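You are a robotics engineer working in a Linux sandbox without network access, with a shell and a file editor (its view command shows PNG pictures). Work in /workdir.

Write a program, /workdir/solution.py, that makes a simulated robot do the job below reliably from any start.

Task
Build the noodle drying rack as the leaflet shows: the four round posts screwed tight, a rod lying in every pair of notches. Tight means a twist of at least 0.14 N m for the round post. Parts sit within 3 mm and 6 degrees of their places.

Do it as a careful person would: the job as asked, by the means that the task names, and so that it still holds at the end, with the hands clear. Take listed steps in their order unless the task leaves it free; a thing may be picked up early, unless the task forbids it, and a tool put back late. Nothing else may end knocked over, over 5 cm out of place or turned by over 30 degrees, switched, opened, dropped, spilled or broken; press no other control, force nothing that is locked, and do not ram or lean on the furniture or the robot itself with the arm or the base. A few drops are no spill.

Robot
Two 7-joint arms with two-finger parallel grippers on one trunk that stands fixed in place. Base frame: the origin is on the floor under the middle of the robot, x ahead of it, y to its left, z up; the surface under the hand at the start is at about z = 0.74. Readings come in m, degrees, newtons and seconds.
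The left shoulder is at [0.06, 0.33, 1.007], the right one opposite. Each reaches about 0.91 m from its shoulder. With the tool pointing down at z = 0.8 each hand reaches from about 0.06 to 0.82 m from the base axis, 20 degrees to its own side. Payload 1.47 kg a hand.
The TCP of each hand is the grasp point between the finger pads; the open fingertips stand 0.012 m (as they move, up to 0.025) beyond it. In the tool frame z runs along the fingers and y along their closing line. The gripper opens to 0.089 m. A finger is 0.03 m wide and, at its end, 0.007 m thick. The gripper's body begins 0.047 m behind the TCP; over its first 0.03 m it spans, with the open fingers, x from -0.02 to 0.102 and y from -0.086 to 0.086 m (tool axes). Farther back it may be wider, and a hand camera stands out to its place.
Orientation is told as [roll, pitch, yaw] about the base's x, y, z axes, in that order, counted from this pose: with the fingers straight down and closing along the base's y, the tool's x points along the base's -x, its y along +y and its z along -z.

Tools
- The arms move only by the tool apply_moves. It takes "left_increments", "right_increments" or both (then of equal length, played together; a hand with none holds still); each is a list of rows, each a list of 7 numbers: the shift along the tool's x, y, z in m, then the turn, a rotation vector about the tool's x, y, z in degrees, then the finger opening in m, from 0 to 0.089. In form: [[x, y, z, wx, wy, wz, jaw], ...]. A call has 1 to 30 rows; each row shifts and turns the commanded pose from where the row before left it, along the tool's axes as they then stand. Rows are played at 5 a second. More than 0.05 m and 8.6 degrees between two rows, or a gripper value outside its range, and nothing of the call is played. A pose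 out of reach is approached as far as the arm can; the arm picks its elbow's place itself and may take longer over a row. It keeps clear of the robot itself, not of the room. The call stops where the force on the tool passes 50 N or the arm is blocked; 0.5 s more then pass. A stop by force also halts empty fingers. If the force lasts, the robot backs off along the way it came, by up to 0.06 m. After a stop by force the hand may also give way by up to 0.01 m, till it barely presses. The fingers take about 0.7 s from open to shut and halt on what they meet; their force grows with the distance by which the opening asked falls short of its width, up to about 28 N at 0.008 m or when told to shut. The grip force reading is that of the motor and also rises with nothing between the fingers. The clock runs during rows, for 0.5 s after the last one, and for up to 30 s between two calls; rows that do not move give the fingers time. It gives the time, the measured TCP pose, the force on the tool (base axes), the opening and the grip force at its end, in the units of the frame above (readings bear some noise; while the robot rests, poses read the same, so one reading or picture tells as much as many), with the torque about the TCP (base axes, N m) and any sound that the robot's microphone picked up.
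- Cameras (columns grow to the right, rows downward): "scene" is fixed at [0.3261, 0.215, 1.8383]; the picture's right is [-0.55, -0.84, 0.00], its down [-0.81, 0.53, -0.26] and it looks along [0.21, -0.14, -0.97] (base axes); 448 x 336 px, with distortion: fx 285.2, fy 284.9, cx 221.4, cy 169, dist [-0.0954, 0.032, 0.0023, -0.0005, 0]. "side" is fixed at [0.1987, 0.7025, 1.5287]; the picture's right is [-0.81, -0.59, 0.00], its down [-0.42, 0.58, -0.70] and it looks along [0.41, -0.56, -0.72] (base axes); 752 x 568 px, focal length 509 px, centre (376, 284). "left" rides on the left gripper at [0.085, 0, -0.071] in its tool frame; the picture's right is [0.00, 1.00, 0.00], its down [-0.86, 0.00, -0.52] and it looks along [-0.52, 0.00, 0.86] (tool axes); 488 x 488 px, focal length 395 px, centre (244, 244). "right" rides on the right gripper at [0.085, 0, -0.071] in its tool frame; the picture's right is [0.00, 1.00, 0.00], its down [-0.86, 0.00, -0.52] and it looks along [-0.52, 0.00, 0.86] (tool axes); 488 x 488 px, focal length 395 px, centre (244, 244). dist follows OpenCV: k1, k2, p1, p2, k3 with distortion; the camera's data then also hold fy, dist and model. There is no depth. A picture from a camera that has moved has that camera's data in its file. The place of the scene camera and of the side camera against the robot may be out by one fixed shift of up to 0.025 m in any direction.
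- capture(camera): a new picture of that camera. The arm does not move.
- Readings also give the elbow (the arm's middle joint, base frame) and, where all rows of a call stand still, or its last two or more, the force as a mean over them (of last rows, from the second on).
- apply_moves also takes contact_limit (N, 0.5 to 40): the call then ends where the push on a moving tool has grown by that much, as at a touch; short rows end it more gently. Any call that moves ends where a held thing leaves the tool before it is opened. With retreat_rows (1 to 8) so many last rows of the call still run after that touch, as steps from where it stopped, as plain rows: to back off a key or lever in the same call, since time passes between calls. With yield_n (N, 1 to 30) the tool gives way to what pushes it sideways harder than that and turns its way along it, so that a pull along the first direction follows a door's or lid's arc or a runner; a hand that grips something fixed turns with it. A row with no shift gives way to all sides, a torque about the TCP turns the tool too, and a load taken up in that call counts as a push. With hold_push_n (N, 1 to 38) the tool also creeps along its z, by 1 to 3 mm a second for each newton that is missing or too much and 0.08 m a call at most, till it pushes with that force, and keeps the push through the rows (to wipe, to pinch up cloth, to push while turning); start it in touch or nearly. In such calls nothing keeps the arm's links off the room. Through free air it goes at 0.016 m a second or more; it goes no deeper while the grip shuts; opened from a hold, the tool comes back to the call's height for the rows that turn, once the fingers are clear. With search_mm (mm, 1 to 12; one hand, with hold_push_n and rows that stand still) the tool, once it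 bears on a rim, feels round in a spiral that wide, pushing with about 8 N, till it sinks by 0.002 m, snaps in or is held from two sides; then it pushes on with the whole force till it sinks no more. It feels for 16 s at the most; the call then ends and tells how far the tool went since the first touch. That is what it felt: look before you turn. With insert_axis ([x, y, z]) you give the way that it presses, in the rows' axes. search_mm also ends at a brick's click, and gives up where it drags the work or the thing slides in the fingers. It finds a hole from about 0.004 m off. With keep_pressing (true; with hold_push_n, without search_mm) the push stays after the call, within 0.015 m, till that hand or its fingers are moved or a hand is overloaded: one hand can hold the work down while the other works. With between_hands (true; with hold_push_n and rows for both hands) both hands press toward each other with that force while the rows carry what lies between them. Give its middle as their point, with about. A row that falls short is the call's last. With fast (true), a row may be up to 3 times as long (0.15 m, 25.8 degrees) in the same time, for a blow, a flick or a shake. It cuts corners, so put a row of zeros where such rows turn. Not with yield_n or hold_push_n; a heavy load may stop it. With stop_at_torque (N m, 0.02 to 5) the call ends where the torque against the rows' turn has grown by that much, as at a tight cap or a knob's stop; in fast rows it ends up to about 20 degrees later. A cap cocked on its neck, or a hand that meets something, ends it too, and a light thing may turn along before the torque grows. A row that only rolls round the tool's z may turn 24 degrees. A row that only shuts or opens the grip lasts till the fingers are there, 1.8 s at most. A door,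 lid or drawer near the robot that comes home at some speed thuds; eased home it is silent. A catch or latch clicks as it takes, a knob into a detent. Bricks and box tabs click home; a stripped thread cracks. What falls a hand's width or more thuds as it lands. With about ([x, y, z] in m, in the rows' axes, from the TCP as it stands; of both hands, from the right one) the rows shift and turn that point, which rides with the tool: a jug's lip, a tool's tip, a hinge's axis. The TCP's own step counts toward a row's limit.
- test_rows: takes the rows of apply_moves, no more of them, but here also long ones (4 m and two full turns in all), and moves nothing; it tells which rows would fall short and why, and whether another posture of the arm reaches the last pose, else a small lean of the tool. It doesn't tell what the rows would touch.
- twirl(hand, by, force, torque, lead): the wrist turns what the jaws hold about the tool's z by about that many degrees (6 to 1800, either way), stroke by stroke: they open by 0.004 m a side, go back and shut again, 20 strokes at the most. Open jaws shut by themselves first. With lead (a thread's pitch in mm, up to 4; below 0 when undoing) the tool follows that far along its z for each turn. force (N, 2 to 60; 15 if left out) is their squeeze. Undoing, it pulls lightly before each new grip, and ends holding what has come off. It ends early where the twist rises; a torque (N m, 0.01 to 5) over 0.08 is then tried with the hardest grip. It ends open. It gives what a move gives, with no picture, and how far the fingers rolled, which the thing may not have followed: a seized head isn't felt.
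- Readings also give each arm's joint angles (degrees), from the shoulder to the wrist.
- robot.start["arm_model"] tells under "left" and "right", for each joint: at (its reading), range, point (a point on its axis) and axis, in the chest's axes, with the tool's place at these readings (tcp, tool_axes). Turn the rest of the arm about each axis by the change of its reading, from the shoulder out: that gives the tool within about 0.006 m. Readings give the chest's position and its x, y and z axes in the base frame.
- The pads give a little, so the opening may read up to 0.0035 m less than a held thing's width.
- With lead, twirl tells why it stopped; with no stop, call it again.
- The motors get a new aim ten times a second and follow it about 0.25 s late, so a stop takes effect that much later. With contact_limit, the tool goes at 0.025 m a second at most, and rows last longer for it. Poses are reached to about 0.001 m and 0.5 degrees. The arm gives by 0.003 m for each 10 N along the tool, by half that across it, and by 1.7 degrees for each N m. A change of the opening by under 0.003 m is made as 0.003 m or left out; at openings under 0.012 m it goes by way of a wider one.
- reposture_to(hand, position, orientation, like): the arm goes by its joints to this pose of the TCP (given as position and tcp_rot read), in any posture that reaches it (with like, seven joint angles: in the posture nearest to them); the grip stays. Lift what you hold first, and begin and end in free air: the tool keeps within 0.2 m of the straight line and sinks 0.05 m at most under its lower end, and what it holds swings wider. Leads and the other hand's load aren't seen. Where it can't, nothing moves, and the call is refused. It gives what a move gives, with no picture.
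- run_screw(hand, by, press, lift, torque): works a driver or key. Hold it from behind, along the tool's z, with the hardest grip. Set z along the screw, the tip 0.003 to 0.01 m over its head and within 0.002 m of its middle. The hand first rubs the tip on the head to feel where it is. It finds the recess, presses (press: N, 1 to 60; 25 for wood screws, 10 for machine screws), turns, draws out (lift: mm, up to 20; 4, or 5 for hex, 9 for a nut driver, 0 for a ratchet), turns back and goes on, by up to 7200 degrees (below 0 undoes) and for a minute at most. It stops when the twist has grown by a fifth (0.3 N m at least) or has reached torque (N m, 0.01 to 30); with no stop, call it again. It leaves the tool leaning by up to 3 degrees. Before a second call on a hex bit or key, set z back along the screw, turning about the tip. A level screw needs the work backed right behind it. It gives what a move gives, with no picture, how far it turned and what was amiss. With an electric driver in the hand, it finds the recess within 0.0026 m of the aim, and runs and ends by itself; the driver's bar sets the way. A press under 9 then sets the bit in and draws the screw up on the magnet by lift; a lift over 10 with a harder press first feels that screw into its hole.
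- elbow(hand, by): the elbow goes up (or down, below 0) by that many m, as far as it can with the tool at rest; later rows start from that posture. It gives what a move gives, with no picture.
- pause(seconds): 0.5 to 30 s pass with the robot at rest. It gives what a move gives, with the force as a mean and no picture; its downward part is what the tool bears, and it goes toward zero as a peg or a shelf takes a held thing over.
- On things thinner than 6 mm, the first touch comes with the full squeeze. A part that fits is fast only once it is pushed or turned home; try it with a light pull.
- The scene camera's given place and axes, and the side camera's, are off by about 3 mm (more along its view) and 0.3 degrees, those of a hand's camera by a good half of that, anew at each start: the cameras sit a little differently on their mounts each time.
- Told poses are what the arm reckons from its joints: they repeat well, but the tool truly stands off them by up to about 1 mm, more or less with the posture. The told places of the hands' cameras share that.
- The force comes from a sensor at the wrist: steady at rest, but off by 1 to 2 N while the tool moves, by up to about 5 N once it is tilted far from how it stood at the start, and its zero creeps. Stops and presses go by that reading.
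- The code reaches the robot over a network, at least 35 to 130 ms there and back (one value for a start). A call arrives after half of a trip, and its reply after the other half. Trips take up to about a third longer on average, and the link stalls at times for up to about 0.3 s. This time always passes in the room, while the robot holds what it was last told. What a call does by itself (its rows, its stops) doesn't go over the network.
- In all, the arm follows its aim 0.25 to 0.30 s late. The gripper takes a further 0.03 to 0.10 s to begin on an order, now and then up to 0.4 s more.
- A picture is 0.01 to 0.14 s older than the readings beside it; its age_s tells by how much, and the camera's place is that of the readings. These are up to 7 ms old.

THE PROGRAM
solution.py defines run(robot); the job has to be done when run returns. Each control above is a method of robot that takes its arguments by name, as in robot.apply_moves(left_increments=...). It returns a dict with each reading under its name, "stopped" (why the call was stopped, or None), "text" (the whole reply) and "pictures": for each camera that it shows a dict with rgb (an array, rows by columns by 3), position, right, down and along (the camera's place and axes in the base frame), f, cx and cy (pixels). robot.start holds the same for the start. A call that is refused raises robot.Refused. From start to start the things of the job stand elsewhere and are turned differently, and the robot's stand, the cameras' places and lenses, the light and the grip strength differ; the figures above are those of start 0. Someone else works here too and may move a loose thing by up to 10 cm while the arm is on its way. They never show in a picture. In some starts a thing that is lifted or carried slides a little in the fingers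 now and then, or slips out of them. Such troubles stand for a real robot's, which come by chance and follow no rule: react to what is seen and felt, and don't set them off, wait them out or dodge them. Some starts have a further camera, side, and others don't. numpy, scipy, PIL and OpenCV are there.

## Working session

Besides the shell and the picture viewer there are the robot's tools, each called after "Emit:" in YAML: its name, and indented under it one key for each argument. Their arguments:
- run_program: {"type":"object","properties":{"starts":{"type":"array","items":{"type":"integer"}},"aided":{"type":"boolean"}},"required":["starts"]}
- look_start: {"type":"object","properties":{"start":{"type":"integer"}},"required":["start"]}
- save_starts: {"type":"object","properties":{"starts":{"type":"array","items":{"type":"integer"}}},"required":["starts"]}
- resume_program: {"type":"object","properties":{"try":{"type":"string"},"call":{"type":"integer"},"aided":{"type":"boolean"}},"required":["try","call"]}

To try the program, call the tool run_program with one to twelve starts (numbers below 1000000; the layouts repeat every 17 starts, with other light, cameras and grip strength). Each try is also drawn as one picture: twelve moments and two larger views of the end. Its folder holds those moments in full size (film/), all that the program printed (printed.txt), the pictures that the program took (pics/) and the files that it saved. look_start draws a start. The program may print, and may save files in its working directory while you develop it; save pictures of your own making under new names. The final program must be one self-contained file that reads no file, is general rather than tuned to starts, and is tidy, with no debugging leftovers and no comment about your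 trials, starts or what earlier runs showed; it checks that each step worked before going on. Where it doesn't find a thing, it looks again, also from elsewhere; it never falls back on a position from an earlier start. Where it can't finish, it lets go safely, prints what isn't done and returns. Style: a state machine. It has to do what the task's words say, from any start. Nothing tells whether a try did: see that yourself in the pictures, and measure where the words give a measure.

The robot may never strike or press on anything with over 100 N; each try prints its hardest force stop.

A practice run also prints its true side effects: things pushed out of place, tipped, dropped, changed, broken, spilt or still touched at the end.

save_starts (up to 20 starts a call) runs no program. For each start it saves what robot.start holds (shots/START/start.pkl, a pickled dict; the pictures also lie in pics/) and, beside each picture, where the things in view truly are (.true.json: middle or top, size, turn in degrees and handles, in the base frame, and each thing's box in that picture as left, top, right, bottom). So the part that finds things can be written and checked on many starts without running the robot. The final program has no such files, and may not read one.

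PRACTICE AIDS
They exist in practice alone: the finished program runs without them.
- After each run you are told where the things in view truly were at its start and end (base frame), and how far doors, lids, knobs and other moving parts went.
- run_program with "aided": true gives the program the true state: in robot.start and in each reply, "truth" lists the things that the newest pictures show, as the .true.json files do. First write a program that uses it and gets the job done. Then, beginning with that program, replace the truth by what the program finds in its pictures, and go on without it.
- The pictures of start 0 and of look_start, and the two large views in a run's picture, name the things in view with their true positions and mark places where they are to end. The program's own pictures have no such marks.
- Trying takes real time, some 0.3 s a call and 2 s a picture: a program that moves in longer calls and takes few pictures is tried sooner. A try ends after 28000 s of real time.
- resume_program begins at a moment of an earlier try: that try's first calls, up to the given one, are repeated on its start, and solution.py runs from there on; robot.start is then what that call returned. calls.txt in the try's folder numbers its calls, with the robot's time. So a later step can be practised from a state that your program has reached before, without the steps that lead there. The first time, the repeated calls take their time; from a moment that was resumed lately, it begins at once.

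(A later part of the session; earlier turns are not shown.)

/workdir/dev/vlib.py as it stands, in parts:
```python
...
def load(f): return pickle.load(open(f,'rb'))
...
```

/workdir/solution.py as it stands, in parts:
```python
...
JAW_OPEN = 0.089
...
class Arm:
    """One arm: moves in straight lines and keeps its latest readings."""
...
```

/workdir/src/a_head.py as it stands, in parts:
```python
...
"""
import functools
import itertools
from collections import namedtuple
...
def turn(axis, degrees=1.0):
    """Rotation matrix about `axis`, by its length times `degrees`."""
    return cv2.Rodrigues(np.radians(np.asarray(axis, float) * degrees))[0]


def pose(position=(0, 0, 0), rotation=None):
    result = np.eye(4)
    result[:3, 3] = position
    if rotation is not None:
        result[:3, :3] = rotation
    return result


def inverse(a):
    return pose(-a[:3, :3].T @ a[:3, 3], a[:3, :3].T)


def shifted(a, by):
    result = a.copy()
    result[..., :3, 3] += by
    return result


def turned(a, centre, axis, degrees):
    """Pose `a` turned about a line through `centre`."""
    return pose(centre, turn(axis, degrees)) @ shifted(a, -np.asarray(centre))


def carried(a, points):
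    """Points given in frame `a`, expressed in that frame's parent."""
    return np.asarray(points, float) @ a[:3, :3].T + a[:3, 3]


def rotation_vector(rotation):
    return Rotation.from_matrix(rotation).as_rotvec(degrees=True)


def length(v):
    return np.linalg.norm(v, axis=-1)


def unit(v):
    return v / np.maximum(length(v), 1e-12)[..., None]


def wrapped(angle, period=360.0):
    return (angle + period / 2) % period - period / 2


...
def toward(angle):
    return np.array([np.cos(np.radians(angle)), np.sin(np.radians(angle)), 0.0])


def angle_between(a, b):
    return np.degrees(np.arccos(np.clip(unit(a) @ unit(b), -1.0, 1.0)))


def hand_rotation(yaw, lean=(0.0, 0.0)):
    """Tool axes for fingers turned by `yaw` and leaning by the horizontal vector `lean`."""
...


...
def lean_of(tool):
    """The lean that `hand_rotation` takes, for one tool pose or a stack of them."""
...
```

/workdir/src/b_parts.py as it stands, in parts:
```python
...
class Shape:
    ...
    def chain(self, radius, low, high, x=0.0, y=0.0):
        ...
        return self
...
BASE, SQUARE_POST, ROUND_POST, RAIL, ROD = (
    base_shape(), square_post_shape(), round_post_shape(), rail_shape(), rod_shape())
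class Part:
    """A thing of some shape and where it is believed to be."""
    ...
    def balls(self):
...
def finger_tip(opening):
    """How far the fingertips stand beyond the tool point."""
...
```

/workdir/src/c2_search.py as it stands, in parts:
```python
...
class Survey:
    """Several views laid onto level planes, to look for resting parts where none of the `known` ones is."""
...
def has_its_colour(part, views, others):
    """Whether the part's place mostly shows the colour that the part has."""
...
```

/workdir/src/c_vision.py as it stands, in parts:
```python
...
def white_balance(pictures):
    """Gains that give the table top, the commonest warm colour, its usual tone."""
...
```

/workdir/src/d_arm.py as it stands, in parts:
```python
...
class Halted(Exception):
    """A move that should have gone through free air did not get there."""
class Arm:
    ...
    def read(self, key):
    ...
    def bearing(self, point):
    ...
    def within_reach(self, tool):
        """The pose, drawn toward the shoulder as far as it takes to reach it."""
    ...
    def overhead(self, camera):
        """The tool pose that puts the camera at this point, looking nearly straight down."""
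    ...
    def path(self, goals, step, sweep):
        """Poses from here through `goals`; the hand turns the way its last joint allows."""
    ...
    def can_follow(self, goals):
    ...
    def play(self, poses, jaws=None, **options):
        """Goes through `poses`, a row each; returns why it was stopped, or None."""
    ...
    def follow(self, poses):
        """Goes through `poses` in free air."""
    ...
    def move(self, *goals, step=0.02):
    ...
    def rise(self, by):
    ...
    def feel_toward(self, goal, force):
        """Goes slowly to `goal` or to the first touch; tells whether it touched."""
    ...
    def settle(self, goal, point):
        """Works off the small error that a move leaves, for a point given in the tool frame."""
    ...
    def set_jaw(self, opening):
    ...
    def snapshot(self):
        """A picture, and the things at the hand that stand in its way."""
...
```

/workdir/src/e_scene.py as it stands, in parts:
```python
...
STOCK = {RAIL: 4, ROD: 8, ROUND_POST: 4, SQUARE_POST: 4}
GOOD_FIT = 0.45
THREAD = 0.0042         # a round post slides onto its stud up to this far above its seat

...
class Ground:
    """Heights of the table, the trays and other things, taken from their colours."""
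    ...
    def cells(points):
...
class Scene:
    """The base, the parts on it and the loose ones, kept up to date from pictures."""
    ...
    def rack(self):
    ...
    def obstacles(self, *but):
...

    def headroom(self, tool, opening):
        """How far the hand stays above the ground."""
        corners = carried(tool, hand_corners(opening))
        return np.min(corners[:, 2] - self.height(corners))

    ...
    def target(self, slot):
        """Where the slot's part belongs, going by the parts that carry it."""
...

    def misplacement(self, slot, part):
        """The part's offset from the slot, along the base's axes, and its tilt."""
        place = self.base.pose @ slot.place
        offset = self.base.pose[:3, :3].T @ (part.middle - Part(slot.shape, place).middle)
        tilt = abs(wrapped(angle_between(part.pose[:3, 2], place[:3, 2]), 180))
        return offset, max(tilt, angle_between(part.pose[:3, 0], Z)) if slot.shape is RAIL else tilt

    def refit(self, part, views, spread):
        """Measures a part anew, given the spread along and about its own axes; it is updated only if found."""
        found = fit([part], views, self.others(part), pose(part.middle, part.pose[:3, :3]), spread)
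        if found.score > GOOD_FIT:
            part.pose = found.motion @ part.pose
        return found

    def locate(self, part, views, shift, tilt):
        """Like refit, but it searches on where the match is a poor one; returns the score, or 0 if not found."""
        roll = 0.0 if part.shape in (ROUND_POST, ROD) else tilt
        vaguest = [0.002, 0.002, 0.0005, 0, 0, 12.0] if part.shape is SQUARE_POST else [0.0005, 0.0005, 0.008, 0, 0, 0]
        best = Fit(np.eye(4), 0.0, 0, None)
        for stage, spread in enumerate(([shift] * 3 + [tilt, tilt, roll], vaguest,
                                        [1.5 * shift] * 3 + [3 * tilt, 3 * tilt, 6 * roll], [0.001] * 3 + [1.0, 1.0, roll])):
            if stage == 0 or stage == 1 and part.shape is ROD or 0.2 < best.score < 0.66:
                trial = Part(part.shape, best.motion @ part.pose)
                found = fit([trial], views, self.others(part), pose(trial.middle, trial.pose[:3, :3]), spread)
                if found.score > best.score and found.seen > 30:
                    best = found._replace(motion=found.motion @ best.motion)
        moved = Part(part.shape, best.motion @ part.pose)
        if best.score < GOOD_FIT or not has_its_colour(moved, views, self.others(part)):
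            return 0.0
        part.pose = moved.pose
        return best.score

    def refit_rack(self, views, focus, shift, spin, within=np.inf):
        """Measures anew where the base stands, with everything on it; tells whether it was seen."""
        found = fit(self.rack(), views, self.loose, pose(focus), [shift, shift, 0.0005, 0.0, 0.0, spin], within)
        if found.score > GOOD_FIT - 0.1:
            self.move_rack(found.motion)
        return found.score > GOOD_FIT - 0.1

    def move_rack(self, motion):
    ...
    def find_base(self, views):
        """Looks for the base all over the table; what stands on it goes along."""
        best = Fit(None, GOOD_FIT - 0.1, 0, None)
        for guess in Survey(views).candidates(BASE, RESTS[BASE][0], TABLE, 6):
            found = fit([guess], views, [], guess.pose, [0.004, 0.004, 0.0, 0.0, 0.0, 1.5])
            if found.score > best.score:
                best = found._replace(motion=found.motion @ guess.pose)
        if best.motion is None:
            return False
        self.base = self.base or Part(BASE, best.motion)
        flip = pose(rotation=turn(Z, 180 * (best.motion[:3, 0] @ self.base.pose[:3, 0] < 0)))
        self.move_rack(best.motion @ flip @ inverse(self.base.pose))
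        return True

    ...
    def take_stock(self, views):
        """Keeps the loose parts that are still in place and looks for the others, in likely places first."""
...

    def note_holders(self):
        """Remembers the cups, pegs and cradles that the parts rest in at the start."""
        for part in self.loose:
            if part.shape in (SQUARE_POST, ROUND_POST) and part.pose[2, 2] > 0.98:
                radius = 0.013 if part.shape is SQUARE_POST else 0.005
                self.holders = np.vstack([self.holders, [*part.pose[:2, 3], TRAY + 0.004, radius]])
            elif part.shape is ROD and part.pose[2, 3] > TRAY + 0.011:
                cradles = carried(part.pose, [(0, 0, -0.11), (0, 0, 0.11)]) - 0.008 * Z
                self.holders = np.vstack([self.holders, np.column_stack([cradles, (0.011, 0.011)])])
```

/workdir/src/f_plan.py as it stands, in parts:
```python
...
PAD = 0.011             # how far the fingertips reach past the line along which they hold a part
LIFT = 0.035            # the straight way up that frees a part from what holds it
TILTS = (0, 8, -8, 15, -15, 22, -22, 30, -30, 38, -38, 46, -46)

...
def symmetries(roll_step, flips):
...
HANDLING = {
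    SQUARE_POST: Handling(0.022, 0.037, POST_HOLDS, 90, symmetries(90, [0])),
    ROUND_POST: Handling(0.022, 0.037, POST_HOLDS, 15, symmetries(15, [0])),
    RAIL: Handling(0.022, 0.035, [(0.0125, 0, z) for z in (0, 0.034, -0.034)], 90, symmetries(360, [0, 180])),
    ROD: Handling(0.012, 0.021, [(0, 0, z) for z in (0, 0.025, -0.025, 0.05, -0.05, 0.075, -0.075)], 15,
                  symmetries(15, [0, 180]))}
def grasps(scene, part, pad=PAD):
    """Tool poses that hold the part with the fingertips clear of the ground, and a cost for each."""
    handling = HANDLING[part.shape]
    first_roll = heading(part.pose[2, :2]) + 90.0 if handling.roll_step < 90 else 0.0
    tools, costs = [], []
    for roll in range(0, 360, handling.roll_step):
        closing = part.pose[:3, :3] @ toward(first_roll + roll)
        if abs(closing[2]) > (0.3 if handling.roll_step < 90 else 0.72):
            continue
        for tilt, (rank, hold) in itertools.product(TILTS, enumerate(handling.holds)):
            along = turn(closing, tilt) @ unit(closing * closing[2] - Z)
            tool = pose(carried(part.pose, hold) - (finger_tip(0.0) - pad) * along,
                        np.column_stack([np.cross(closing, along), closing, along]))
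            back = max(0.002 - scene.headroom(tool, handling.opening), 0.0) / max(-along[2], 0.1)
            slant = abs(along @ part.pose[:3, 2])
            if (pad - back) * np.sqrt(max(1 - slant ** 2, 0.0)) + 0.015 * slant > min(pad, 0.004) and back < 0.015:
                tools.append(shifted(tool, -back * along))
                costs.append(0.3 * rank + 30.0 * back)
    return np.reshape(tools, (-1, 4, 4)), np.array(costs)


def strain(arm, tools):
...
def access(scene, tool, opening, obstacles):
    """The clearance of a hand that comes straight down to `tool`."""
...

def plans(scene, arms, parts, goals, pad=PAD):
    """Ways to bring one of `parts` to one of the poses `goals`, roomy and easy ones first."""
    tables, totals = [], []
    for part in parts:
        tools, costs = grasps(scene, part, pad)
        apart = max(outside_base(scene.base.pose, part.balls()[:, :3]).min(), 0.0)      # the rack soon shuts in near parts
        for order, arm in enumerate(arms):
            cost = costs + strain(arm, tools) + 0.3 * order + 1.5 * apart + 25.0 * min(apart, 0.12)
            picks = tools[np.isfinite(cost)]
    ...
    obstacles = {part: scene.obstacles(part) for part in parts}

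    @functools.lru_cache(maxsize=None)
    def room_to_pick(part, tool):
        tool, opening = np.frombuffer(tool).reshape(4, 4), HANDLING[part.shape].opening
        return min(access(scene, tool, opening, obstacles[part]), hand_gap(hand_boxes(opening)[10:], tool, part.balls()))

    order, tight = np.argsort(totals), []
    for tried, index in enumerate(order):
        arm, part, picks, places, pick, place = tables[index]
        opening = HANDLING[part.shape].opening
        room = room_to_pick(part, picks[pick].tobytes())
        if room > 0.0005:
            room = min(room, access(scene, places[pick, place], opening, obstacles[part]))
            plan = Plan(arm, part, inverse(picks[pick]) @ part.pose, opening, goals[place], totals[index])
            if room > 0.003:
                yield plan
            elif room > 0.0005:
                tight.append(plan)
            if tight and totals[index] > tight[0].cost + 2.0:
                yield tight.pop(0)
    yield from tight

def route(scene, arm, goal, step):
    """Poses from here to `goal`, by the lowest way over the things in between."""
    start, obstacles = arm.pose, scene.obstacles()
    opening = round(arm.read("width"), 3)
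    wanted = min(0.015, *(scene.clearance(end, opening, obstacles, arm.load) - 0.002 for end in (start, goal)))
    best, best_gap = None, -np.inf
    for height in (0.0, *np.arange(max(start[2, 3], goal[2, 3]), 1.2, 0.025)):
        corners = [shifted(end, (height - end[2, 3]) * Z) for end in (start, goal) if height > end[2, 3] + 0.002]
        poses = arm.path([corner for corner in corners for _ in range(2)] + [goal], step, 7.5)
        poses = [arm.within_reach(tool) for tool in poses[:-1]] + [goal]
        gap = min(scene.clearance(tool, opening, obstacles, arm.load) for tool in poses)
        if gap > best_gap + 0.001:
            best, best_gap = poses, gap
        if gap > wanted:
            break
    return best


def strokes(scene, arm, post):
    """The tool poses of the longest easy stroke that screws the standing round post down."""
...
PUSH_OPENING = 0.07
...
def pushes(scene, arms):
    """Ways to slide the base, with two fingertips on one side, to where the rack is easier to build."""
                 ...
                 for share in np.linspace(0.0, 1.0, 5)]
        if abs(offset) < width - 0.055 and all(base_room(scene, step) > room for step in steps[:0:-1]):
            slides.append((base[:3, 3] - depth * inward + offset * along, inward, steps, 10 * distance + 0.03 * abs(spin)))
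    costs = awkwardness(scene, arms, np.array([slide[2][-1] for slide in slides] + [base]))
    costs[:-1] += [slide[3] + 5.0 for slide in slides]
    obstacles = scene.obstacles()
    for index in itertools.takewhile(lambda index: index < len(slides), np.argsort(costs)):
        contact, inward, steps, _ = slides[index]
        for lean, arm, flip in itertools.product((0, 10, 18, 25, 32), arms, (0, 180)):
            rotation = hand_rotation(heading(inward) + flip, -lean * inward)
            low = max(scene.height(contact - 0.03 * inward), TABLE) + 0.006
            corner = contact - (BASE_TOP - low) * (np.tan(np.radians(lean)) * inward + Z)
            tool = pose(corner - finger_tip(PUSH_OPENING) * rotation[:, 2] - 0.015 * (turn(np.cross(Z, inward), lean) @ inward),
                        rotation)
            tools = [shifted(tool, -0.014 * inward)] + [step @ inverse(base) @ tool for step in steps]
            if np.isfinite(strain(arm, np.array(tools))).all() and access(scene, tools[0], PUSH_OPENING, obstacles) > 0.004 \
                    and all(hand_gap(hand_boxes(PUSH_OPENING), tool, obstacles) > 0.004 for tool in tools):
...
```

```bash
cd /workdir; python3 - <<'E'
s=open('src/f_plan.py').read()
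s=s.replace("> min(pad, 0.004) and back","> min(pad - 0.001, 0.004) and back")
s=s.replace('''def plans(scene''','''def released(tool, shape):
    """The pose that lets go of a part without the lower finger sinking."""
    handling = HANDLING[shape]
    return shifted(tool, abs(tool[2, 1]) * (handling.opening - handling.width) / 2 * Z)


def plans(scene''')
s=s.replace("access(scene, places[pick, place], opening, obstacles[part])","access(scene, released(places[pick, place], part.shape), opening, obstacles[part])")
s=s.replace("    for tried, index in enumerate(order):","    for index in order:")
s=s.replace('''def route(scene''','''def resting_places(scene, part, rotation, near):
    """Poses of the part, with these axes or turned about the vertical, on bare level ground; nearest first."""
    space, places = scene.open_space(part), []
    spots = Survey.grid[::12, ::12].reshape(-1, 2)
    for angle in range(0, 360, 30):
        axes = turn(Z, angle) @ rotation
        footprint = spots[:, None] + (part.shape.balls[:, :3] @ axes.T)[:, :2]
        room = np.minimum(space[Ground.cells(footprint)].min(1), 0.05)
        for spot, margin in zip(spots[room > 0.022], room[room > 0.022]):
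            height = scene.height(np.append(spot, 0.0)) - np.min(part.shape.edges[:, 0] @ axes[2])
            places.append((length(spot - near[:2]) - 8.0 * margin, pose([*spot, height], axes)))
    return [place for _, place in sorted(places, key=lambda entry: entry[0])]


def rail_roll(rail):
    return angle_between(rail[:3, 0], Z)


def detours(scene, arms, part, goals):
    """Ways to put a part down so that it can then be taken to one of `goals`; a rail on its side is tipped up."""
    variants = HANDLING[part.shape].symmetries[::max(1, 90 // HANDLING[part.shape].roll_step // 2)]
    if part.shape is RAIL and rail_roll(part.pose) > 60.0:
        roll = 90.0 * round(rail_roll(part.pose) / 90.0) - TIPPING
        places = resting_places(scene, part, LYING @ turn(Z, roll), part.middle)[:400:2]
        if places:
            yield from plans(scene, arms, [part], (np.array(places)[:, None] @ variants).reshape(-1, 4, 4), SHALLOW_PAD)
        return
    for place in resting_places(scene, part, LYING, (part.middle + scene.base.middle) / 2)[:420:7]:
        start, part.pose = part.pose, place
        useful = next(plans(scene, arms, [part], goals), None)
        part.pose = start
        if useful:
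            yield from itertools.islice(plans(scene, arms, [part], place @ variants), 2)


def come_to_rest(shape, where):
    """Where a part ends up that is let go at this pose: a rail that leans on an edge falls over."""
    if shape is not RAIL:
        return where
    corners = carried(where, RAIL.edges[:, 0])
    fall = rail_roll(where) - 90.0 * np.floor((rail_roll(where) + 10.0) / 90.0)
    return turned(where, corners[corners[:, 2].argmin()], unit(np.cross(where[:3, 0], Z)), fall)


def route(scene''')
s=s.replace("TILTS = (0,","SHALLOW_PAD = -0.0035   # the same for a rail that is to be tipped over an edge\nTIPPING = 55.0\nTILTS = (0,")
s=s.replace("(0, 10, 18, 25, 32)","(0, 10, 18, 25, 32, 38)")
open('src/f_plan.py','w').write(s)

s=open('src/e_scene.py').read()
s=s.replace('''    def headroom(''','''    def open_space(self, *but):
        """For every cell of the ground, how far around it is level and bare."""
        heights = self.height(np.dstack([Survey.grid, self.ground.heights])).astype(np.float32)
        bare = (cv2.morphologyEx(heights, cv2.MORPH_GRADIENT, np.ones((3, 3))) < 0.002) & (heights < BASE_TOP + 0.001)
        bare &= Survey.grid[..., 0] > self.ground.edge
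        bare[Ground.cells(self.obstacles(*but))] = False
        return cv2.distanceTransform(bare.astype(np.uint8), cv2.DIST_L2, 3) * CELL

    def headroom(''')
old=s[s.index("    def refit(self"):s.index("    def locate(")]
new='''    def measure(self, part, views, shift, spin):
        """Where a resting part is in a close look, if it is near where it was thought to be; else None."""
        spread, others = [shift, shift, 0.0007, 0.4, 0.4, spin], self.others(part)
        found = fit([part], views, others, pose(part.middle), spread)
        result = Part(part.shape, found.motion @ part.pose)
        if found.score < FAIR_FIT or not has_its_colour(result, views, others):
            return None
        for step in (-0.034, -0.017, 0.017, 0.034) if part.shape is RAIL else ():      # its teeth repeat
            rival = Part(RAIL, result.pose @ pose(step * Z))
            if fit([rival], views, others, pose(rival.middle), spread).score > found.score:
                return None
        return result.pose

'''
s=s.replace(old,new)
s=s.replace('''        """Like refit, but it searches on where the match is a poor one; returns the score, or 0 if not found."""''','''        """Fits a part's pose, searching on where the match is a poor one; returns the score, or 0 if not found."""''')
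s=s.replace("GOOD_FIT = 0.45\n","GOOD_FIT, FAIR_FIT = 0.45, 0.35\n")
s=s.replace("found.score > GOOD_FIT - 0.1","found.score > FAIR_FIT").replace("Fit(None, GOOD_FIT - 0.1, 0, None)","Fit(None, FAIR_FIT, 0, None)")
s=s.replace("    def locate(self, part, views, shift, tilt):","    def locate(self, part, views, shift, tilt, least=GOOD_FIT):").replace("if best.score < GOOD_FIT or not has_its","if best.score < least or not has_its")
s=s.replace('''    def note_holders(''','''    def review(self, views):
        """Measures the topmost parts of the rack; those that are gone or out of place leave their slots."""
        for slot in reversed(self.slots):
            if slot.part and not any(slot in other.supports for other in self.slots if other.part):
                part, before = slot.part, slot.part.pose
                if not self.locate(part, views, 0.0015, 0.7, FAIR_FIT):
                    print(f"{slot}: not seen there")
                    slot.part, slot.tight = None, False
                elif not slot.tight and not self.in_place(slot, part):
                    print(f"{slot}: out of place")
                    slot.part = None
                    self.loose.append(part)
                elif slot.shape in (SQUARE_POST, ROUND_POST):
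                    part.pose = before

    def note_holders(''')
old=s[s.index("    def misplacement("):s.index("    def measure(")]
new='''    def in_place(self, slot, part, slack=0.0):
        """Whether the part sits in the slot, with a margin for what pictures cannot tell."""
        place = self.base.pose @ slot.place
        offset = part.middle - Part(slot.shape, place).middle
        if slot.shape is ROUND_POST:
            offset[2] -= np.clip(offset[2], 0.0, THREAD)
        tilt = abs(wrapped(angle_between(part.pose[:3, 2], place[:3, 2]), 180))
        tilt = max(tilt, angle_between(part.pose[:3, 0], Z)) if slot.shape is RAIL else tilt
        lengthwise = abs(offset @ place[:3, 2]) if slot.shape is ROD else 0.0
        return length(offset[:2]) < 0.0028 + slack and abs(offset[2]) < 0.004 and tilt < 5.0 and lengthwise < 0.0018 + slack

'''
s=s.replace(old,new)
open('src/e_scene.py','w').write(s)
E
cat > src/g_states.py <<'E'


# ---------------------------------------------------------------- the state machine

class State(enum.Enum):
    START = "raise the hands out of the way"
    SURVEY = "look over the table and find the parts"
    SHIFT_BASE = "slide the base to where its far places can be reached"
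    CHOOSE = "take the next place in the leaflet's order and plan for it"
    APPROACH = "go over the part and look at it"
    GRASP = "take the part"
    CARRY = "bring it over its place and look at both"
    SEAT = "lower it into its place by feel"
    PUT_DOWN = "lay it on a bare spot instead"
    CHECK = "look whether it sits"
    TIGHTEN = "screw a round post down"
    INSPECT = "measure the rack after a step of the leaflet"
    RECOVER = "get clear after a move was stopped"
    FINISH = "take the hands away and report"
    DONE = "return"


SURVEY_POINTS = ((0.50, 0.46), (0.71, 0.46), (0.71, 0.26), (0.50, 0.26), (0.50, 0.06), (0.71, 0.06))
HOVER = 0.07
TOUCH = 4.0             # newtons
TIGHT_TWIST, LEAST_TWIST = 0.2, 0.16        # newton metres
MAX_ATTEMPTS, MAX_SURVEYS, MAX_HALTS = 10, 16, 20


class Builder:
    """Each state is the method of its name, which does its work, checks it and returns the next state."""

    def __init__(self, robot):
        self.robot = robot
        self.arms = [Arm(robot, "right"), Arm(robot, "left")]       # the one at work comes first
        self.scene = Scene()
        self.slot, self.plan, self.detour = None, None, False
        self.inspected = 1          # the last step of the leaflet that was seen to be right
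        self.surveys, self.fruitless, self.halts, self.shifts = 0, 0, 0, 0

    def run(self):
        state = State.START
        while state is not State.DONE:
            try:
                state = getattr(self, state.name.lower())()
            except (Halted, self.robot.Refused) as trouble:
                print(f"stopped while trying to {state.value}: {trouble}")
                self.halts += 1
                state = State.RECOVER if self.halts < MAX_HALTS + 5 else self.report()

    # ------------------------------------------------------------ moves and looks that several states use

    @property
    def arm(self):
        return self.arms[0]

    def travel(self, goal):
        arm = self.arm
        if self.scene.ground:
            arm.follow(route(self.scene, arm, goal, 0.02 if arm.load else 0.035))
        else:
            arm.move(goal, step=0.035)

    def park(self):
        rotation = hand_rotation(180.0 + 20.0 * self.arm.side, (15.0, 0.0))
        self.arm.jaw = JAW_OPEN
        self.travel(pose(np.array([0.42, 0.5 * self.arm.side, 1.2]) - rotation @ CAMERA, rotation))

    def use(self, arm):
        if arm is not self.arm:
            self.park()
            self.arms.reverse()

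    def snapshot_from(self, camera):
        self.arm.jaw = JAW_OPEN
        self.travel(self.arm.overhead(np.asarray(camera)))
        return self.arm.snapshot()

    def rack_views(self):
        top = max(part.balls()[:, 2].max() for part in self.scene.rack())
        middle = self.scene.base.middle * (1, 1, 0) + max(top + 0.32, 1.15) * Z - 0.03 * X
        return [self.arm.view(self.snapshot_from(middle + 0.09 * toward(angle))) for angle in (225, 135, 45, -45)]

    def calibrate(self, snapshots):
        """Finds how the camera sits on the hand, from views of the base with the hand turned three ways."""
        arm, base = self.arm, self.scene.base
        outward = arm.bearing(base.middle)
        spot = arm.shoulder + min(length((base.middle - arm.shoulder)[:2]), 0.64) * toward(outward)
        arm.move(pose([*spot[:2], 1.05], hand_rotation(180.0 + outward)), step=0.035)
        views = []
        for spin in (-120.0, 0.0, 120.0):
            arm.move(pose([*spot[:2], 0.96], hand_rotation(180.0 + outward + spin)), step=0.035)
            views.append(arm.view())
        arm.rise(0.1)
        views += [arm.view(snapshot) for snapshot in snapshots]
        found = fit([base], views, [], base.pose, [0.003, 0.003, 0, 0, 0, 1.0], mount_spread=[0.0015, 0.0015, 0.004, 0.2, 0.2, 0.2])
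        if found.score > FAIR_FIT:
            arm.mount, base.pose = arm.mount @ found.mount, found.motion @ base.pose

    def let_go(self):
        """Opens the fingers and draws them back; returns the part, at the pose where it was let go."""
        arm = self.arm
        part = Part(arm.load.shape, arm.pose @ arm.load.pose)
        arm.jaw, arm.load = HANDLING[part.shape].opening, None
        tool = released(arm.pose, part.shape)
        arm.play([tool] * 3)
        arm.move(arm.within_reach(tool @ pose(-0.03 * Z)), step=0.008)
        arm.rise(HOVER - 0.025)
        return part

    def lose_sight_of(self, part):
        print(f"a {part.shape.name} is not where it was seen")
        self.scene.loose.remove(part)
        self.scene.mirages.append(part)
        return State.SURVEY

    # ------------------------------------------------------------ the states

    def start(self):
        for _ in range(2):
            self.arms.reverse()
            self.arm.jaw = JAW_OPEN
            self.arm.rise(max(1.08 - self.arm.pose[2, 3], 0.0))
            self.park()
        return State.SURVEY

    def survey(self):
        scene, first = self.scene, self.scene.ground is None
        if self.surveys == MAX_SURVEYS:
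            return State.FINISH
        elsewhere = 0.05 * toward(137.0 * self.surveys) * (self.surveys > 0)
        self.surveys += 1
        snapshots = {}
        for arm in list(self.arms):
            self.use(arm)
            snapshots[arm] = [self.snapshot_from(elsewhere + (x, y * arm.side, 1.19)) for x, y in SURVEY_POINTS]

        def views():
            return [arm.view(snapshot) for arm in self.arms for snapshot in snapshots[arm]]

        if first:
            for arm in self.arms:
                arm.balance = white_balance([picture for picture, _ in snapshots[arm]])
            if not scene.find_base(views()):
                return State.SURVEY
            for arm in list(self.arms):
                self.use(arm)
                self.calibrate(snapshots[arm])
            scene.take_stock(views())
            scene.ground = Ground(views(), scene.base, scene.loose)
            scene.note_holders()
        else:
            if not scene.refit_rack(views(), scene.base.middle, 0.004, 1.5) and not scene.find_base(views()):
                return State.SURVEY
            seen = views() + self.rack_views()
            scene.refit_rack(seen, scene.base.middle, 0.002, 0.7)
            scene.review(seen)
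            scene.take_stock(seen)
        missing = {shape.name: scene.missing(shape) for shape in STOCK if scene.missing(shape) > 0}
        self.fruitless = self.fruitless + 1 if missing else 0
        if missing:
            print(f"not found: {missing}")
        return State.SURVEY if 0 < self.fruitless < 3 else State.SHIFT_BASE

    def shift_base(self):
        scene = self.scene
        if self.shifts == 4 or len(scene.rack()) > 1:
            return State.CHOOSE
        options = itertools.islice(pushes(scene, self.arms), 12)
        push = next((push for push in options if push.arm.can_follow([shifted(push.tools[0], LIFT * Z), *push.tools])), None)
        if push is None:
            return State.CHOOSE
        self.shifts += 1
        self.use(push.arm)
        arm = self.arm
        arm.jaw = PUSH_OPENING
        self.travel(arm.within_reach(shifted(push.tools[0], HOVER * Z)))
        if scene.refit_rack([arm.view()], scene.base.middle, 0.002, 0.7):
            arm.move(shifted(push.tools[0], LIFT * Z))
            if not arm.feel_toward(push.tools[0], TOUCH):
                arm.play(arm.path(push.tools[1:], 0.005, 2.0), contact_limit=30)
                scene.move_rack(arm.pose @ inverse(push.tools[1]))
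                arm.move(arm.within_reach(arm.pose @ inverse(push.tools[1]) @ push.tools[0]), step=0.005)
            arm.rise(HOVER)
        views = self.rack_views()
        if scene.find_base(views) and scene.refit_rack(views, scene.base.middle, 0.002, 0.7):
            return State.SHIFT_BASE
        return State.SURVEY

    def choose(self):
        scene = self.scene
        unfinished = [slot for slot in scene.slots if not slot.done]
        step = min((slot.step for slot in unfinished), default=scene.slots[-1].step + 1)
        self.inspected = min(self.inspected, step - 1)
        if self.inspected < step - 1:
            return State.INSPECT
        if not unfinished:
            return State.FINISH
        slot = self.slot = max((slot for slot in unfinished if slot.step == step),
                               key=lambda slot: (slot.part is not None, length(scene.target(slot)[:3, 3] - self.arm.shoulder)))
        slot.attempts += 1
        if slot.attempts > MAX_ATTEMPTS:
            return State.FINISH
        if slot.part:
            return State.TIGHTEN
        parts = [part for part in scene.loose if part.shape is slot.shape]
        goals = scene.target(slot) @ HANDLING[slot.shape].symmetries
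        direct = plans(scene, self.arms, parts, goals)
        roundabout = itertools.chain.from_iterable(detours(scene, self.arms, part, goals) for part in parts)
        for self.detour, options in ((False, direct), (True, roundabout)):
            for self.plan in itertools.islice(options, 25):
                pick, place = np.array([self.plan.part.pose, self.plan.goal]) @ inverse(self.plan.grip)
                if self.plan.arm.can_follow([shifted(pick, LIFT * Z), pick, shifted(place, LIFT * Z), place]):
                    return State.APPROACH
        print(f"{slot}: no way to get a part there")
        slot.attempts += 2
        return State.SURVEY

    def approach(self):
        self.use(self.plan.arm)
        arm, part = self.arm, self.plan.part
        if part.shape is ROD:       # its ends are out of sight from close by
            view = arm.view(self.snapshot_from(part.middle + 0.33 * Z - 0.02 * X))
            where = self.scene.measure(part, [view], 0.003, 0.7)
            if where is None:
                return self.lose_sight_of(part)
            part.pose = where
        arm.jaw = self.plan.opening
        self.travel(arm.within_reach(shifted(part.pose @ inverse(self.plan.grip), HOVER * Z)))
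        return State.GRASP if self.follow_with_eye(part, 0.003) else self.lose_sight_of(part)

    def follow_with_eye(self, part, shift):
        where = self.scene.measure(part, [self.arm.view()], shift, 2.5)
        if where is not None:
            lengthwise = (where[:3, 3] - part.pose[:3, 3]) @ where[:3, 2] if part.shape is ROD else 0.0
            part.pose = shifted(where, -lengthwise * where[:3, 2])
        return where is not None

    def grasp(self):
        arm, part, grip = self.arm, self.plan.part, self.plan.grip
        pick = part.pose @ inverse(grip)
        arm.move(arm.within_reach(shifted(pick, (HOVER - 0.01) * Z)), step=0.01)
        if arm.play(arm.path([shifted(pick, LIFT * Z), pick], 0.004, 2.0), contact_limit=TOUCH):
            if arm.pose[2, 3] - pick[2, 3] > 0.004:
                raise Halted("the fingers met something on the way down")
            arm.rise(0.0015)
        if not self.follow_with_eye(part, 0.0015):
            arm.rise(HOVER)
            return self.lose_sight_of(part)
        aside = (part.pose @ inverse(grip) - arm.pose)[:3, 3] @ arm.pose[:3, 1]
        if abs(aside) > 0.0007:
            arm.move(arm.pose @ pose(aside * Y))
        arm.set_jaw(0.0)
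        if not -0.004 < arm.read("width") - HANDLING[part.shape].width < 0.0045:
            arm.set_jaw(self.plan.opening)
            raise Halted("the fingers did not close on the part")
        self.scene.loose.remove(part)
        arm.load = Part(part.shape, inverse(arm.pose) @ part.pose)
        arm.rise(LIFT)
        return State.PUT_DOWN if self.detour else State.CARRY

    def aim(self):
        """The tool pose at which the held part sits in its slot."""
        goals = self.scene.target(self.slot) @ HANDLING[self.slot.shape].symmetries
        goal = goals[np.argmax(np.sum(goals[:, :3, :3] * self.plan.goal[:3, :3], (1, 2)))]
        return goal @ inverse(self.arm.load.pose)

    def carry(self):
        arm, scene, slot = self.arm, self.scene, self.slot
        place = self.aim()
        ahead = unit(place[:3, 0] * (1, 1, 0)) * (0.03 if slot.shape in (RAIL, ROD) else 0.0)
        spots = [shifted(place, (slot.entry + 0.035) * Z + ahead + 0.04 * side * place[:3, 1]) for side in (-1, 1)]
        spots.sort(key=arm.stretch, reverse=slot.attempts % 2 == 0)
        self.travel(arm.within_reach(spots[0]))
        view = arm.view()
        focus = scene.target(slot)[:3, 3]
        if not scene.refit_rack([view], focus, 0.002, 0.5, 0.12 if slot.shape in (SQUARE_POST, ROUND_POST) else 0.2):
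            print("the rack is not where it was")
            return self.set_aside()
        view.in_hand = view.in_hand[:1]
        held = Part(slot.shape, arm.pose @ arm.load.pose)
        frame = arm.pose @ pose((finger_tip(0.0) - PAD) * Z)
        found = max((fit([held], [view], [], frame, np.array([0.001, 0.0005, 0.001, 0.5, 1.0, 0.5]) * (wide, 1, wide, 1, wide, 1))
                     for wide in (1.0, 4.0)), key=lambda found: found.score)
        if found.score > FAIR_FIT:
            arm.load.pose = inverse(arm.pose) @ found.motion @ held.pose
        return State.SEAT

    def seat(self):
        arm, slot = self.arm, self.slot
        place = self.aim()
        rest = THREAD if slot.shape is ROUND_POST else 0.0
        above = shifted(place, (slot.entry + 0.005) * Z)
        arm.move(*[arm.within_reach(shifted(above, 0.015 * Z))] * 2, above, step=0.008)
        arm.settle(above, arm.load.pose[:3, 3])

        def gap():
            return carried(arm.pose, arm.load.pose[:3, 3])[2] - self.scene.target(slot)[2, 3] - rest

        down = shifted(arm.pose, (-0.005 - gap()) * Z)
        arm.play(arm.path([down], 0.002, 2.0), contact_limit=TOUCH)
        if gap() > 0.0025:
            arm.play([arm.pose] * 5, hold_push_n=8, search_mm=3, insert_axis=(-arm.pose[2, :3]).tolist())
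        if gap() > 0.0025:
            print(f"{slot}: it does not go in")
            arm.rise(LIFT)
            slot.attempts += 1
            return State.CARRY if slot.attempts % 4 else self.set_aside()
        slot.part = self.let_go()
        if slot.shape in (SQUARE_POST, ROUND_POST):
            slot.part.pose = shifted(place @ inverse(arm.pose) @ arm.pose @ np.eye(4), 0 * Z)
        return State.CHECK
E
```

```text
(no output)
```

```bash
cd /workdir; python3 - <<'E'
s=open('src/g_states.py').read()
i=s.index("        slot.part = self.let_go()")
s=s[:i]+'''        slot.part = Part(slot.shape, shifted(place @ arm.load.pose, rest * Z))
        self.let_go()
        return State.CHECK

    def set_aside(self):
        """Plans to put the held part on a bare spot, or else back where it was."""
        arm, scene = self.arm, self.scene
        held, obstacles = Part(arm.load.shape, arm.pose @ arm.load.pose), scene.obstacles()

        def usable(goal):
            tool = goal @ inverse(arm.load.pose)
            return np.isfinite(strain(arm, tool)) and access(scene, tool, self.plan.opening, obstacles) > 0.002

        places = resting_places(scene, held, self.plan.goal[:3, :3], held.middle)
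        self.plan = self.plan._replace(goal=next(filter(usable, places), self.plan.part.pose))
        return State.PUT_DOWN

    def put_down(self):
        arm = self.arm
        tool = self.plan.goal @ inverse(arm.load.pose)
        self.travel(arm.within_reach(shifted(tool, LIFT * Z)))
        if not arm.feel_toward(shifted(tool, 0.006 * Z), TOUCH):
            arm.play(arm.path([shifted(tool, -0.003 * Z)], 0.001, 2.0), contact_limit=TOUCH - 1.0)
        part = self.let_go()
        part.pose = come_to_rest(part.shape, part.pose)
        self.scene.loose.append(part)
        views = [arm.view(self.snapshot_from(part.middle * (1, 1, 0) + (-0.03, aside, 1.19))) for aside in (-0.08, 0.08)]
        return State.CHOOSE if self.scene.locate(part, views, 0.004, 1.5) else self.lose_sight_of(part)

    def check(self):
        slot = self.slot
        where = self.scene.measure(slot.part, [self.arm.view()], 0.002, 1.0)
        if where is None or not self.scene.in_place(slot, Part(slot.shape, where), slack=0.002):
            return State.INSPECT
        return State.CHOOSE

    def tighten(self):
        scene, slot = self.scene, self.slot
        ways = {arm: strokes(scene, arm, slot.part) for arm in self.arms}
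        self.use(max(ways, key=lambda arm: len(ways[arm]) * (1 + (arm is self.arm))))
        arm, stroke, opening = self.arm, ways[self.arm], HANDLING[ROUND_POST].opening
        if not stroke:
            return State.SURVEY
        arm.jaw = opening
        self.travel(arm.within_reach(shifted(stroke[len(stroke) // 2], HOVER * Z)))
        before = slot.part.pose
        if not scene.refit_rack([arm.view()], slot.part.middle, 0.0015, 0.3, 0.12):
            return State.SURVEY
        stroke = [shifted(slot.part.pose @ inverse(before) @ tool, -THREAD / 2 * Z - 0.001 * 8 * k / 360 * Z)
                  for k, tool in enumerate(stroke)]
        middle = len(stroke) // 2
        arm.move(arm.within_reach(shifted(stroke[middle], 0.05 * Z)), step=0.01)
        if arm.play(arm.path([arm.within_reach(shifted(stroke[middle], 0.03 * Z)), stroke[middle]], 0.004, 2.0), contact_limit=TOUCH):
            raise Halted("the fingers met something on the way down")
        for _ in range(MOST_TURNS * 360 // (8 * len(stroke))):
            reached = np.argmax([np.sum(tool[:3, :3] * arm.pose[:3, :3]) for tool in stroke])
            arm.follow(stroke[reached::-1])
            arm.set_jaw(0.019)
            met_resistance = arm.play(stroke[1:], stop_at_torque=0.14)
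            arm.set_jaw(opening)
            if met_resistance and self.final_twist(stroke) > LEAST_TWIST:
                slot.tight = True
                slot.part.pose = shifted(slot.part.pose, (scene.target(slot) - slot.part.pose)[2, 3] * Z)
                break
        arm.move(arm.within_reach(arm.pose @ pose(-0.03 * Z)), step=0.008)
        arm.rise(HOVER - 0.025)
        if not slot.tight:
            print(f"{slot}: it does not get tight")
            slot.attempts += 2
        return State.CHECK if slot.tight else State.INSPECT

    def final_twist(self, stroke):
        """Turns the post on in small steps, with the hardest grip; returns the largest twist that it took."""
        arm, axis = self.arm, self.slot.part.middle

        def twist_at(tool):
            arm.play([tool] * 4)
            return arm.read("ft_torque")[2] + np.cross(arm.pose[:3, 3] - axis, arm.read("ft_force"))[2]

        reached = np.argmax([np.sum(tool[:3, :3] * arm.pose[:3, :3]) for tool in stroke])
        first = max(min(reached, len(stroke) - 7), 0)
        arm.follow(stroke[first:reached + 1][::-1])
        unloaded, largest = twist_at(stroke[first]), 0.0
        arm.set_jaw(0.0)
        for angle in range(3, min(48, 8 * (len(stroke) - first - 1)) + 1, 3):
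            largest = max(largest, twist_at(turned(stroke[first], axis, Z, -angle)) - unloaded)
            if largest > TIGHT_TWIST:
                break
        arm.set_jaw(HANDLING[ROUND_POST].opening)
        return largest

    def inspect(self):
        scene, count = self.scene, len(self.scene.others())
        views = self.rack_views()
        if not scene.refit_rack(views, scene.base.middle, 0.002, 0.7):
            return State.SURVEY
        scene.review(views)
        self.inspected = min((slot.step - 1 for slot in scene.slots if not slot.done), default=scene.slots[-1].step)
        return State.CHOOSE if len(scene.others()) == count else State.SURVEY

    def recover(self):
        arm = self.arm
        arm.play([arm.pose] * 2)
        if arm.load and arm.read("width") < HANDLING[arm.load.shape].width - 0.005:
            print(f"a {arm.load.shape.name} slipped out of the fingers")
            arm.load = None
        if not arm.load and arm.jaw < 0.02:
            arm.set_jaw(HANDLING[self.slot.shape].opening)
        arm.rise(0.03 if arm.load else HOVER)
        if not arm.load:
            return State.SURVEY if self.halts < MAX_HALTS else State.FINISH
        self.slot.attempts += 1
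        return State.CARRY if self.slot.attempts % 4 and not self.detour else self.set_aside()

    def finish(self):
        self.park()
        return self.report()

    def report(self):
        unfinished = [slot for slot in self.scene.slots if not slot.done]
        for slot in unfinished:
            print(f"not done: {slot}" + (" is not tight" if slot.part else ""))
        if not unfinished:
            print("the rack is built")
        return State.DONE


def run(robot):
    Builder(robot).run()
'''
s=s.replace('''            print("the rack is not where it was")
            return self.set_aside()
''','''            print("the rack is not where it was")
            views = self.rack_views()
            slot.attempts += 1
            found = scene.find_base(views) and scene.refit_rack(views, scene.base.middle, 0.002, 0.7)
            return State.CARRY if found and slot.attempts % 4 else self.set_aside()
''')
s=s.replace('''        self.arm.jaw = JAW_OPEN
        self.travel(self.arm.overhead''','''        if not self.arm.load:
            self.arm.jaw = JAW_OPEN
        self.travel(self.arm.overhead''')
s=s.replace("MAX_ATTEMPTS, MAX_SURVEYS","MOST_TURNS = 7\nMAX_ATTEMPTS, MAX_SURVEYS")
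open('src/g_states.py','w').write(s)
s=open('src/a_head.py').read()
s=s.replace("import functools\n","import enum\nimport functools\n")
open('src/a_head.py','w').write(s)
E
cat > dev/hook.py <<'E'


# ==== DEV HOOK
import pickle, time, traceback, sys
np.set_printoptions(precision=4, suppress=True, linewidth=200)
LOG = []
class Recorder:
    def __init__(s, robot):
        s.r = robot; s.start = robot.start; s.Refused = robot.Refused; s.calls = []; s.t = 0.0; s.truth = robot.start.get('truth')
        s.first = s.pack(robot.start); s.n = 0
    def pack(s, reply):
        out = {k: v for k, v in reply.items() if k not in ('pictures',)}
        out['pictures'] = {c: {**{k: v for k, v in p.items() if k != 'rgb'}, 'png': cv2.imencode('.png', p['rgb'])[1]} for c, p in (reply.get('pictures') or {}).items()}
        return out
    def __getattr__(s, name):
        def call(**kw):
            s.n += 1
            try:
                reply = getattr(s.r, name)(**kw)
            except s.r.Refused as e:
                s.calls.append((name, kw, str(e))); log('REFUSED', name, e); raise
            s.calls.append((name, kw, s.pack(reply))); s.t = reply.get('time_s', s.t)
            if reply.get('truth'): s.truth = reply['truth']
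            if name == 'apply_moves':
                h = 'left' if 'left_increments' in kw else 'right'
                extra = [l for l in reply['text'].split('\n') if not l.startswith(('left', 'right', 'chest', 'time_s', 'stopped', 'truth')) and l.strip()]
                opts = {k: v for k, v in kw.items() if 'increments' not in k}
                log('   ', h[0], len(kw[h + '_increments']), 'p', reply[h + '_position'], reply[h + '_tcp_rot'], 'F', reply[h + '_ft_force'], 'T', reply[h + '_ft_torque'], 'w', reply[h + '_width'], opts or '', (reply['stopped'] or '')[:90], str(extra)[:300] if extra else '')
            elif name == 'test_rows' and any('short' in k for k in reply): log('    test_rows', reply['text'][:200])
            elif name == 'capture': log('    capture', kw['camera'])
            return reply
        return call
REC = None
def log(*a):
    LOG.append('%4d %7.1f ' % (REC.n, REC.t) + ' '.join(str(x) for x in a))
_print = print
def print(*a):
    log('PRINT', *a); _print('%.0f' % REC.t, *a)
_fit = fit
VERBOSE = [True]
def fit(parts, views, others, frame, spread, *a, **k):
    f = _fit(parts, views, others, frame, spread, *a, **k)
    if VERBOSE[0]:
        c = frame[:3, 3]
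        log('      fit', parts[0].shape.name, len(parts), 'views', len(views), 'score %.2f' % f.score, f.seen, 'at', c, 'd', np.round((carried(f.motion, c) - c) * 1000, 1), np.round(rotation_vector(f.motion[:3, :3]), 1))
    return f
_find_loose = Scene.find_loose
def find_loose(self, views, shape, floors, rests):
    VERBOSE[0] = False; n = len(self.loose); t = time.process_time()
    _find_loose(self, views, shape, floors, rests)
    for p in self.loose[n:]:
        log('      found', p.shape.name, p.middle, 'axis', p.pose[:3, 2], 'x', p.pose[:3, 0], '%.2f' % _fit([p], views, self.others(p), pose(p.middle), [.001] * 3 + [.5] * 3).score)
    log('      searched', shape.name, floors, '%.0fs' % (time.process_time() - t))
    VERBOSE[0] = True
Scene.find_loose = find_loose
def _wrap(name):
    f = getattr(Builder, name)
    def g(self, *a):
        log(name.upper(), self.arm.name, self.slot or '')
        if name == 'approach':
            p = self.plan; log('    plan', p.arm.name, p.part.middle, 'cost %.1f' % p.cost, 'lean', lean_of(p.part.pose @ inverse(p.grip)), lean_of(p.goal @ inverse(p.grip)), 'grip', p.grip[:3, 3], 'detour', self.detour)
        if STOP(self, name): raise KeyboardInterrupt
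        r = f(self, *a)
        if name == 'final_twist': log('    twist %.3f' % r); TW.append(round(r, 2))
        return r
    setattr(Builder, name, g)
TW = []
def STOP(self, name): return False
for _n in [s.name.lower() for s in State if s is not State.DONE] + ['final_twist', 'set_aside']: _wrap(_n)
BUILDER = None
def run(robot, dump=True):
    global REC, BUILDER
    REC = Recorder(robot); t = time.time(); c = time.process_time()
    BUILDER = b = Builder(REC)
    try:
        b.run()
    except KeyboardInterrupt:
        pass
    except Exception:
        _print(traceback.format_exc()[-1500:]); log(traceback.format_exc())
    finally:
        _print('sim %.0fs real %.0fs cpu %.0fs calls %d surveys %d halts %d shifts %d twists %s' % (REC.t, time.time() - t, time.process_time() - c, REC.n, b.surveys, b.halts, b.shifts, TW))
        if dump:
            open('log.txt', 'w').write('\n'.join(LOG) + '\n')
            pickle.dump((REC.first, REC.calls), open('calls.pkl', 'wb'))
E
cat > build.sh <<'E'
#!/bin/bash
cd /workdir
cat src/a_head.py src/b_parts.py src/c_vision.py src/c2_search.py src/d_arm.py src/e_scene.py src/f_plan.py src/g_states.py > final.py
if [ "$1" = final ]; then cp final.py solution.py; else cat final.py dev/hook.py "$@" > solution.py; fi
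python3 -m py_compile solution.py && (python3 -m pyflakes final.py 2>/dev/null; wc -l final.py)
E
chmod +x build.sh; ./build.sh
```

```text
1707 final.py
```

Emit:
run_program:
  starts: [0]

```text
start 0: the program ran to its end; ended at 1316 s after 717 calls; force stops 0; side effects: none; picture: runs/016_start0/film.png
truly, at the start (base frame, m): noodle rack base middle [0.558, 0.048, 0.753], turned -99.0 degrees; square post middle [0.643, -0.19, 0.817], turned -90.0 degrees; square post middle [0.643, -0.25, 0.817], turned -90.0 degrees; square post middle [0.643, -0.31, 0.817], turned -90.0 degrees; square post middle [0.643, -0.37, 0.817], turned -90.0 degrees; notched rail middle [0.448, -0.19, 0.76], turned -90.0 degrees; notched rail middle [0.448, -0.25, 0.76], turned -90.0 degrees; notched rail middle [0.448, -0.31, 0.76], turned -90.0 degrees; notched rail middle [0.448, -0.37, 0.76], turned -90.0 degrees; drying rod middle [0.505, 0.472, 0.762], turned 0.0 degrees; drying rod middle [0.505, 0.44, 0.762], turned 0.0 degrees; drying rod middle [0.505, 0.408, 0.762], turned 0.0 degrees; drying rod middle [0.505, 0.376, 0.762], turned 0.0 degrees; drying rod middle [0.505, 0.344, 0.762], turned 0.0 degrees; drying rod middle [0.505, 0.312, 0.762], turned 0.0 degrees; drying rod middle [0.505, 0.28, 0.762], turned 0.0 degrees
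truly, at the end (base frame, m): noodle rack base middle [0.484, 0.041, 0.753], turned -85.0 degrees; square post middle [0.581, -0.075, 0.82], turned -88.0 degrees; square post middle [0.557, 0.174, 0.82], turned -84.0 degrees; square post middle [0.388, 0.158, 0.82], turned 6.0 degrees; square post middle [0.411, -0.091, 0.82], turned -84.0 degrees; notched rail middle [0.473, 0.167, 0.873], turned -85.0 degrees; notched rail middle [0.497, -0.084, 0.873], turned -84.0 degrees; notched rail middle [0.448, -0.31, 0.76], turned -90.0 degrees; notched rail middle [0.448, -0.37, 0.76], turned -90.0 degrees; drying rod middle [0.505, 0.472, 0.762], turned 0.0 degrees; drying rod middle [0.505, 0.44, 0.762], turned 0.0 degrees; drying rod middle [0.505, 0.408, 0.762], turned 0.0 degrees; drying rod middle [0.505, 0.376, 0.762], turned 0.0 degrees; drying rod middle [0.435, 0.037, 0.883], turned -85.0 degrees; drying rod middle [0.469, 0.036, 0.883], turned -84.0 degrees; drying rod middle [0.502, 0.044, 0.883], turned -84.0 degrees
273 stopped while trying to bring it over its place and look at both: stopped in row 11 (right hand): the held thing left the tool; the commanded pose is now the measured one
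274 a square post slipped out of the fingers
597 step 4, rod at [0.0, 0.051, 0.117] on the base: out of place
597 step 4, rod at [0.0, 0.017, 0.117] on the base: out of place
597 step 4, rod at [0.0, -0.051, 0.117] on the base: out of place
641 step 4, rod at [0.0, -0.051, 0.117] on the base: it does not go in
668 step 4, rod at [0.0, -0.051, 0.117] on the base: it does not go in
944 stopped while trying to bring it over its place and look at both: stopped in row 9 (right hand): the held thing left the tool; the commanded pose is now the measured one
946 a round post slipped out of the fingers
987 step 4, rod at [0.0, 0.017, 0.117] on the base: out of place
987 step 4, rod at [0.0, -0.017, 0.117] on the base: out of place
1041 step 4, rod at [0.0, -0.017, 0.117] on the base: it does not go in
1069 step 4, rod at [0.0, -0.017, 0.117] on the base: it does not go in
1124 step 4, rod at [0.0, -0.017, 0.117] on the base: it does not go in
1153 step 4, rod at [0.0, -0.017, 0.117] on the base: it does not go in
1181 step 4, rod at [0.0, -0.017, 0.117] on the base: it does not go in
1238 step 4, rod at [0.0, -0.017, 0.117] on the base: it does not go in
1266 step 4, rod at [0.0, -0.017, 0.117] on the base: it does not go in
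1294 step 4, rod at [0.0, -0.017, 0.117] on the base: it does not go in
1316 not done: step 4, rod at [0.0, -0.017, 0.117] on the base
1316 not done: step 4, rod at [0.0, 0.017, 0.117] on the base
1316 not done: step 5, round post at [-0.125, 0.085, 0.111] on the base
1316 not done: step 5, round post at [0.125, -0.085, 0.111] on the base
1316 not done: step 5, round post at [0.125, 0.085, 0.111] on the base
1316 not done: step 6, rail at [-0.125, 0.0, 0.206] on the base
1316 not done: step 6, rail at [0.125, 0.0, 0.206] on the base
1316 not done: step 7, rod at [0.0, -0.051, 0.228] on the base
1316 not done: step 7, rod at [0.0, -0.017, 0.228] on the base
1316 not done: step 7, rod at [0.0, 0.017, 0.228] on the base
1316 not done: step 7, rod at [0.0, 0.051, 0.228] on the base
sim 1316s real 977s cpu 102s calls 717 surveys 3 halts 2 shifts 1 twists [np.float64(0.21)]
```

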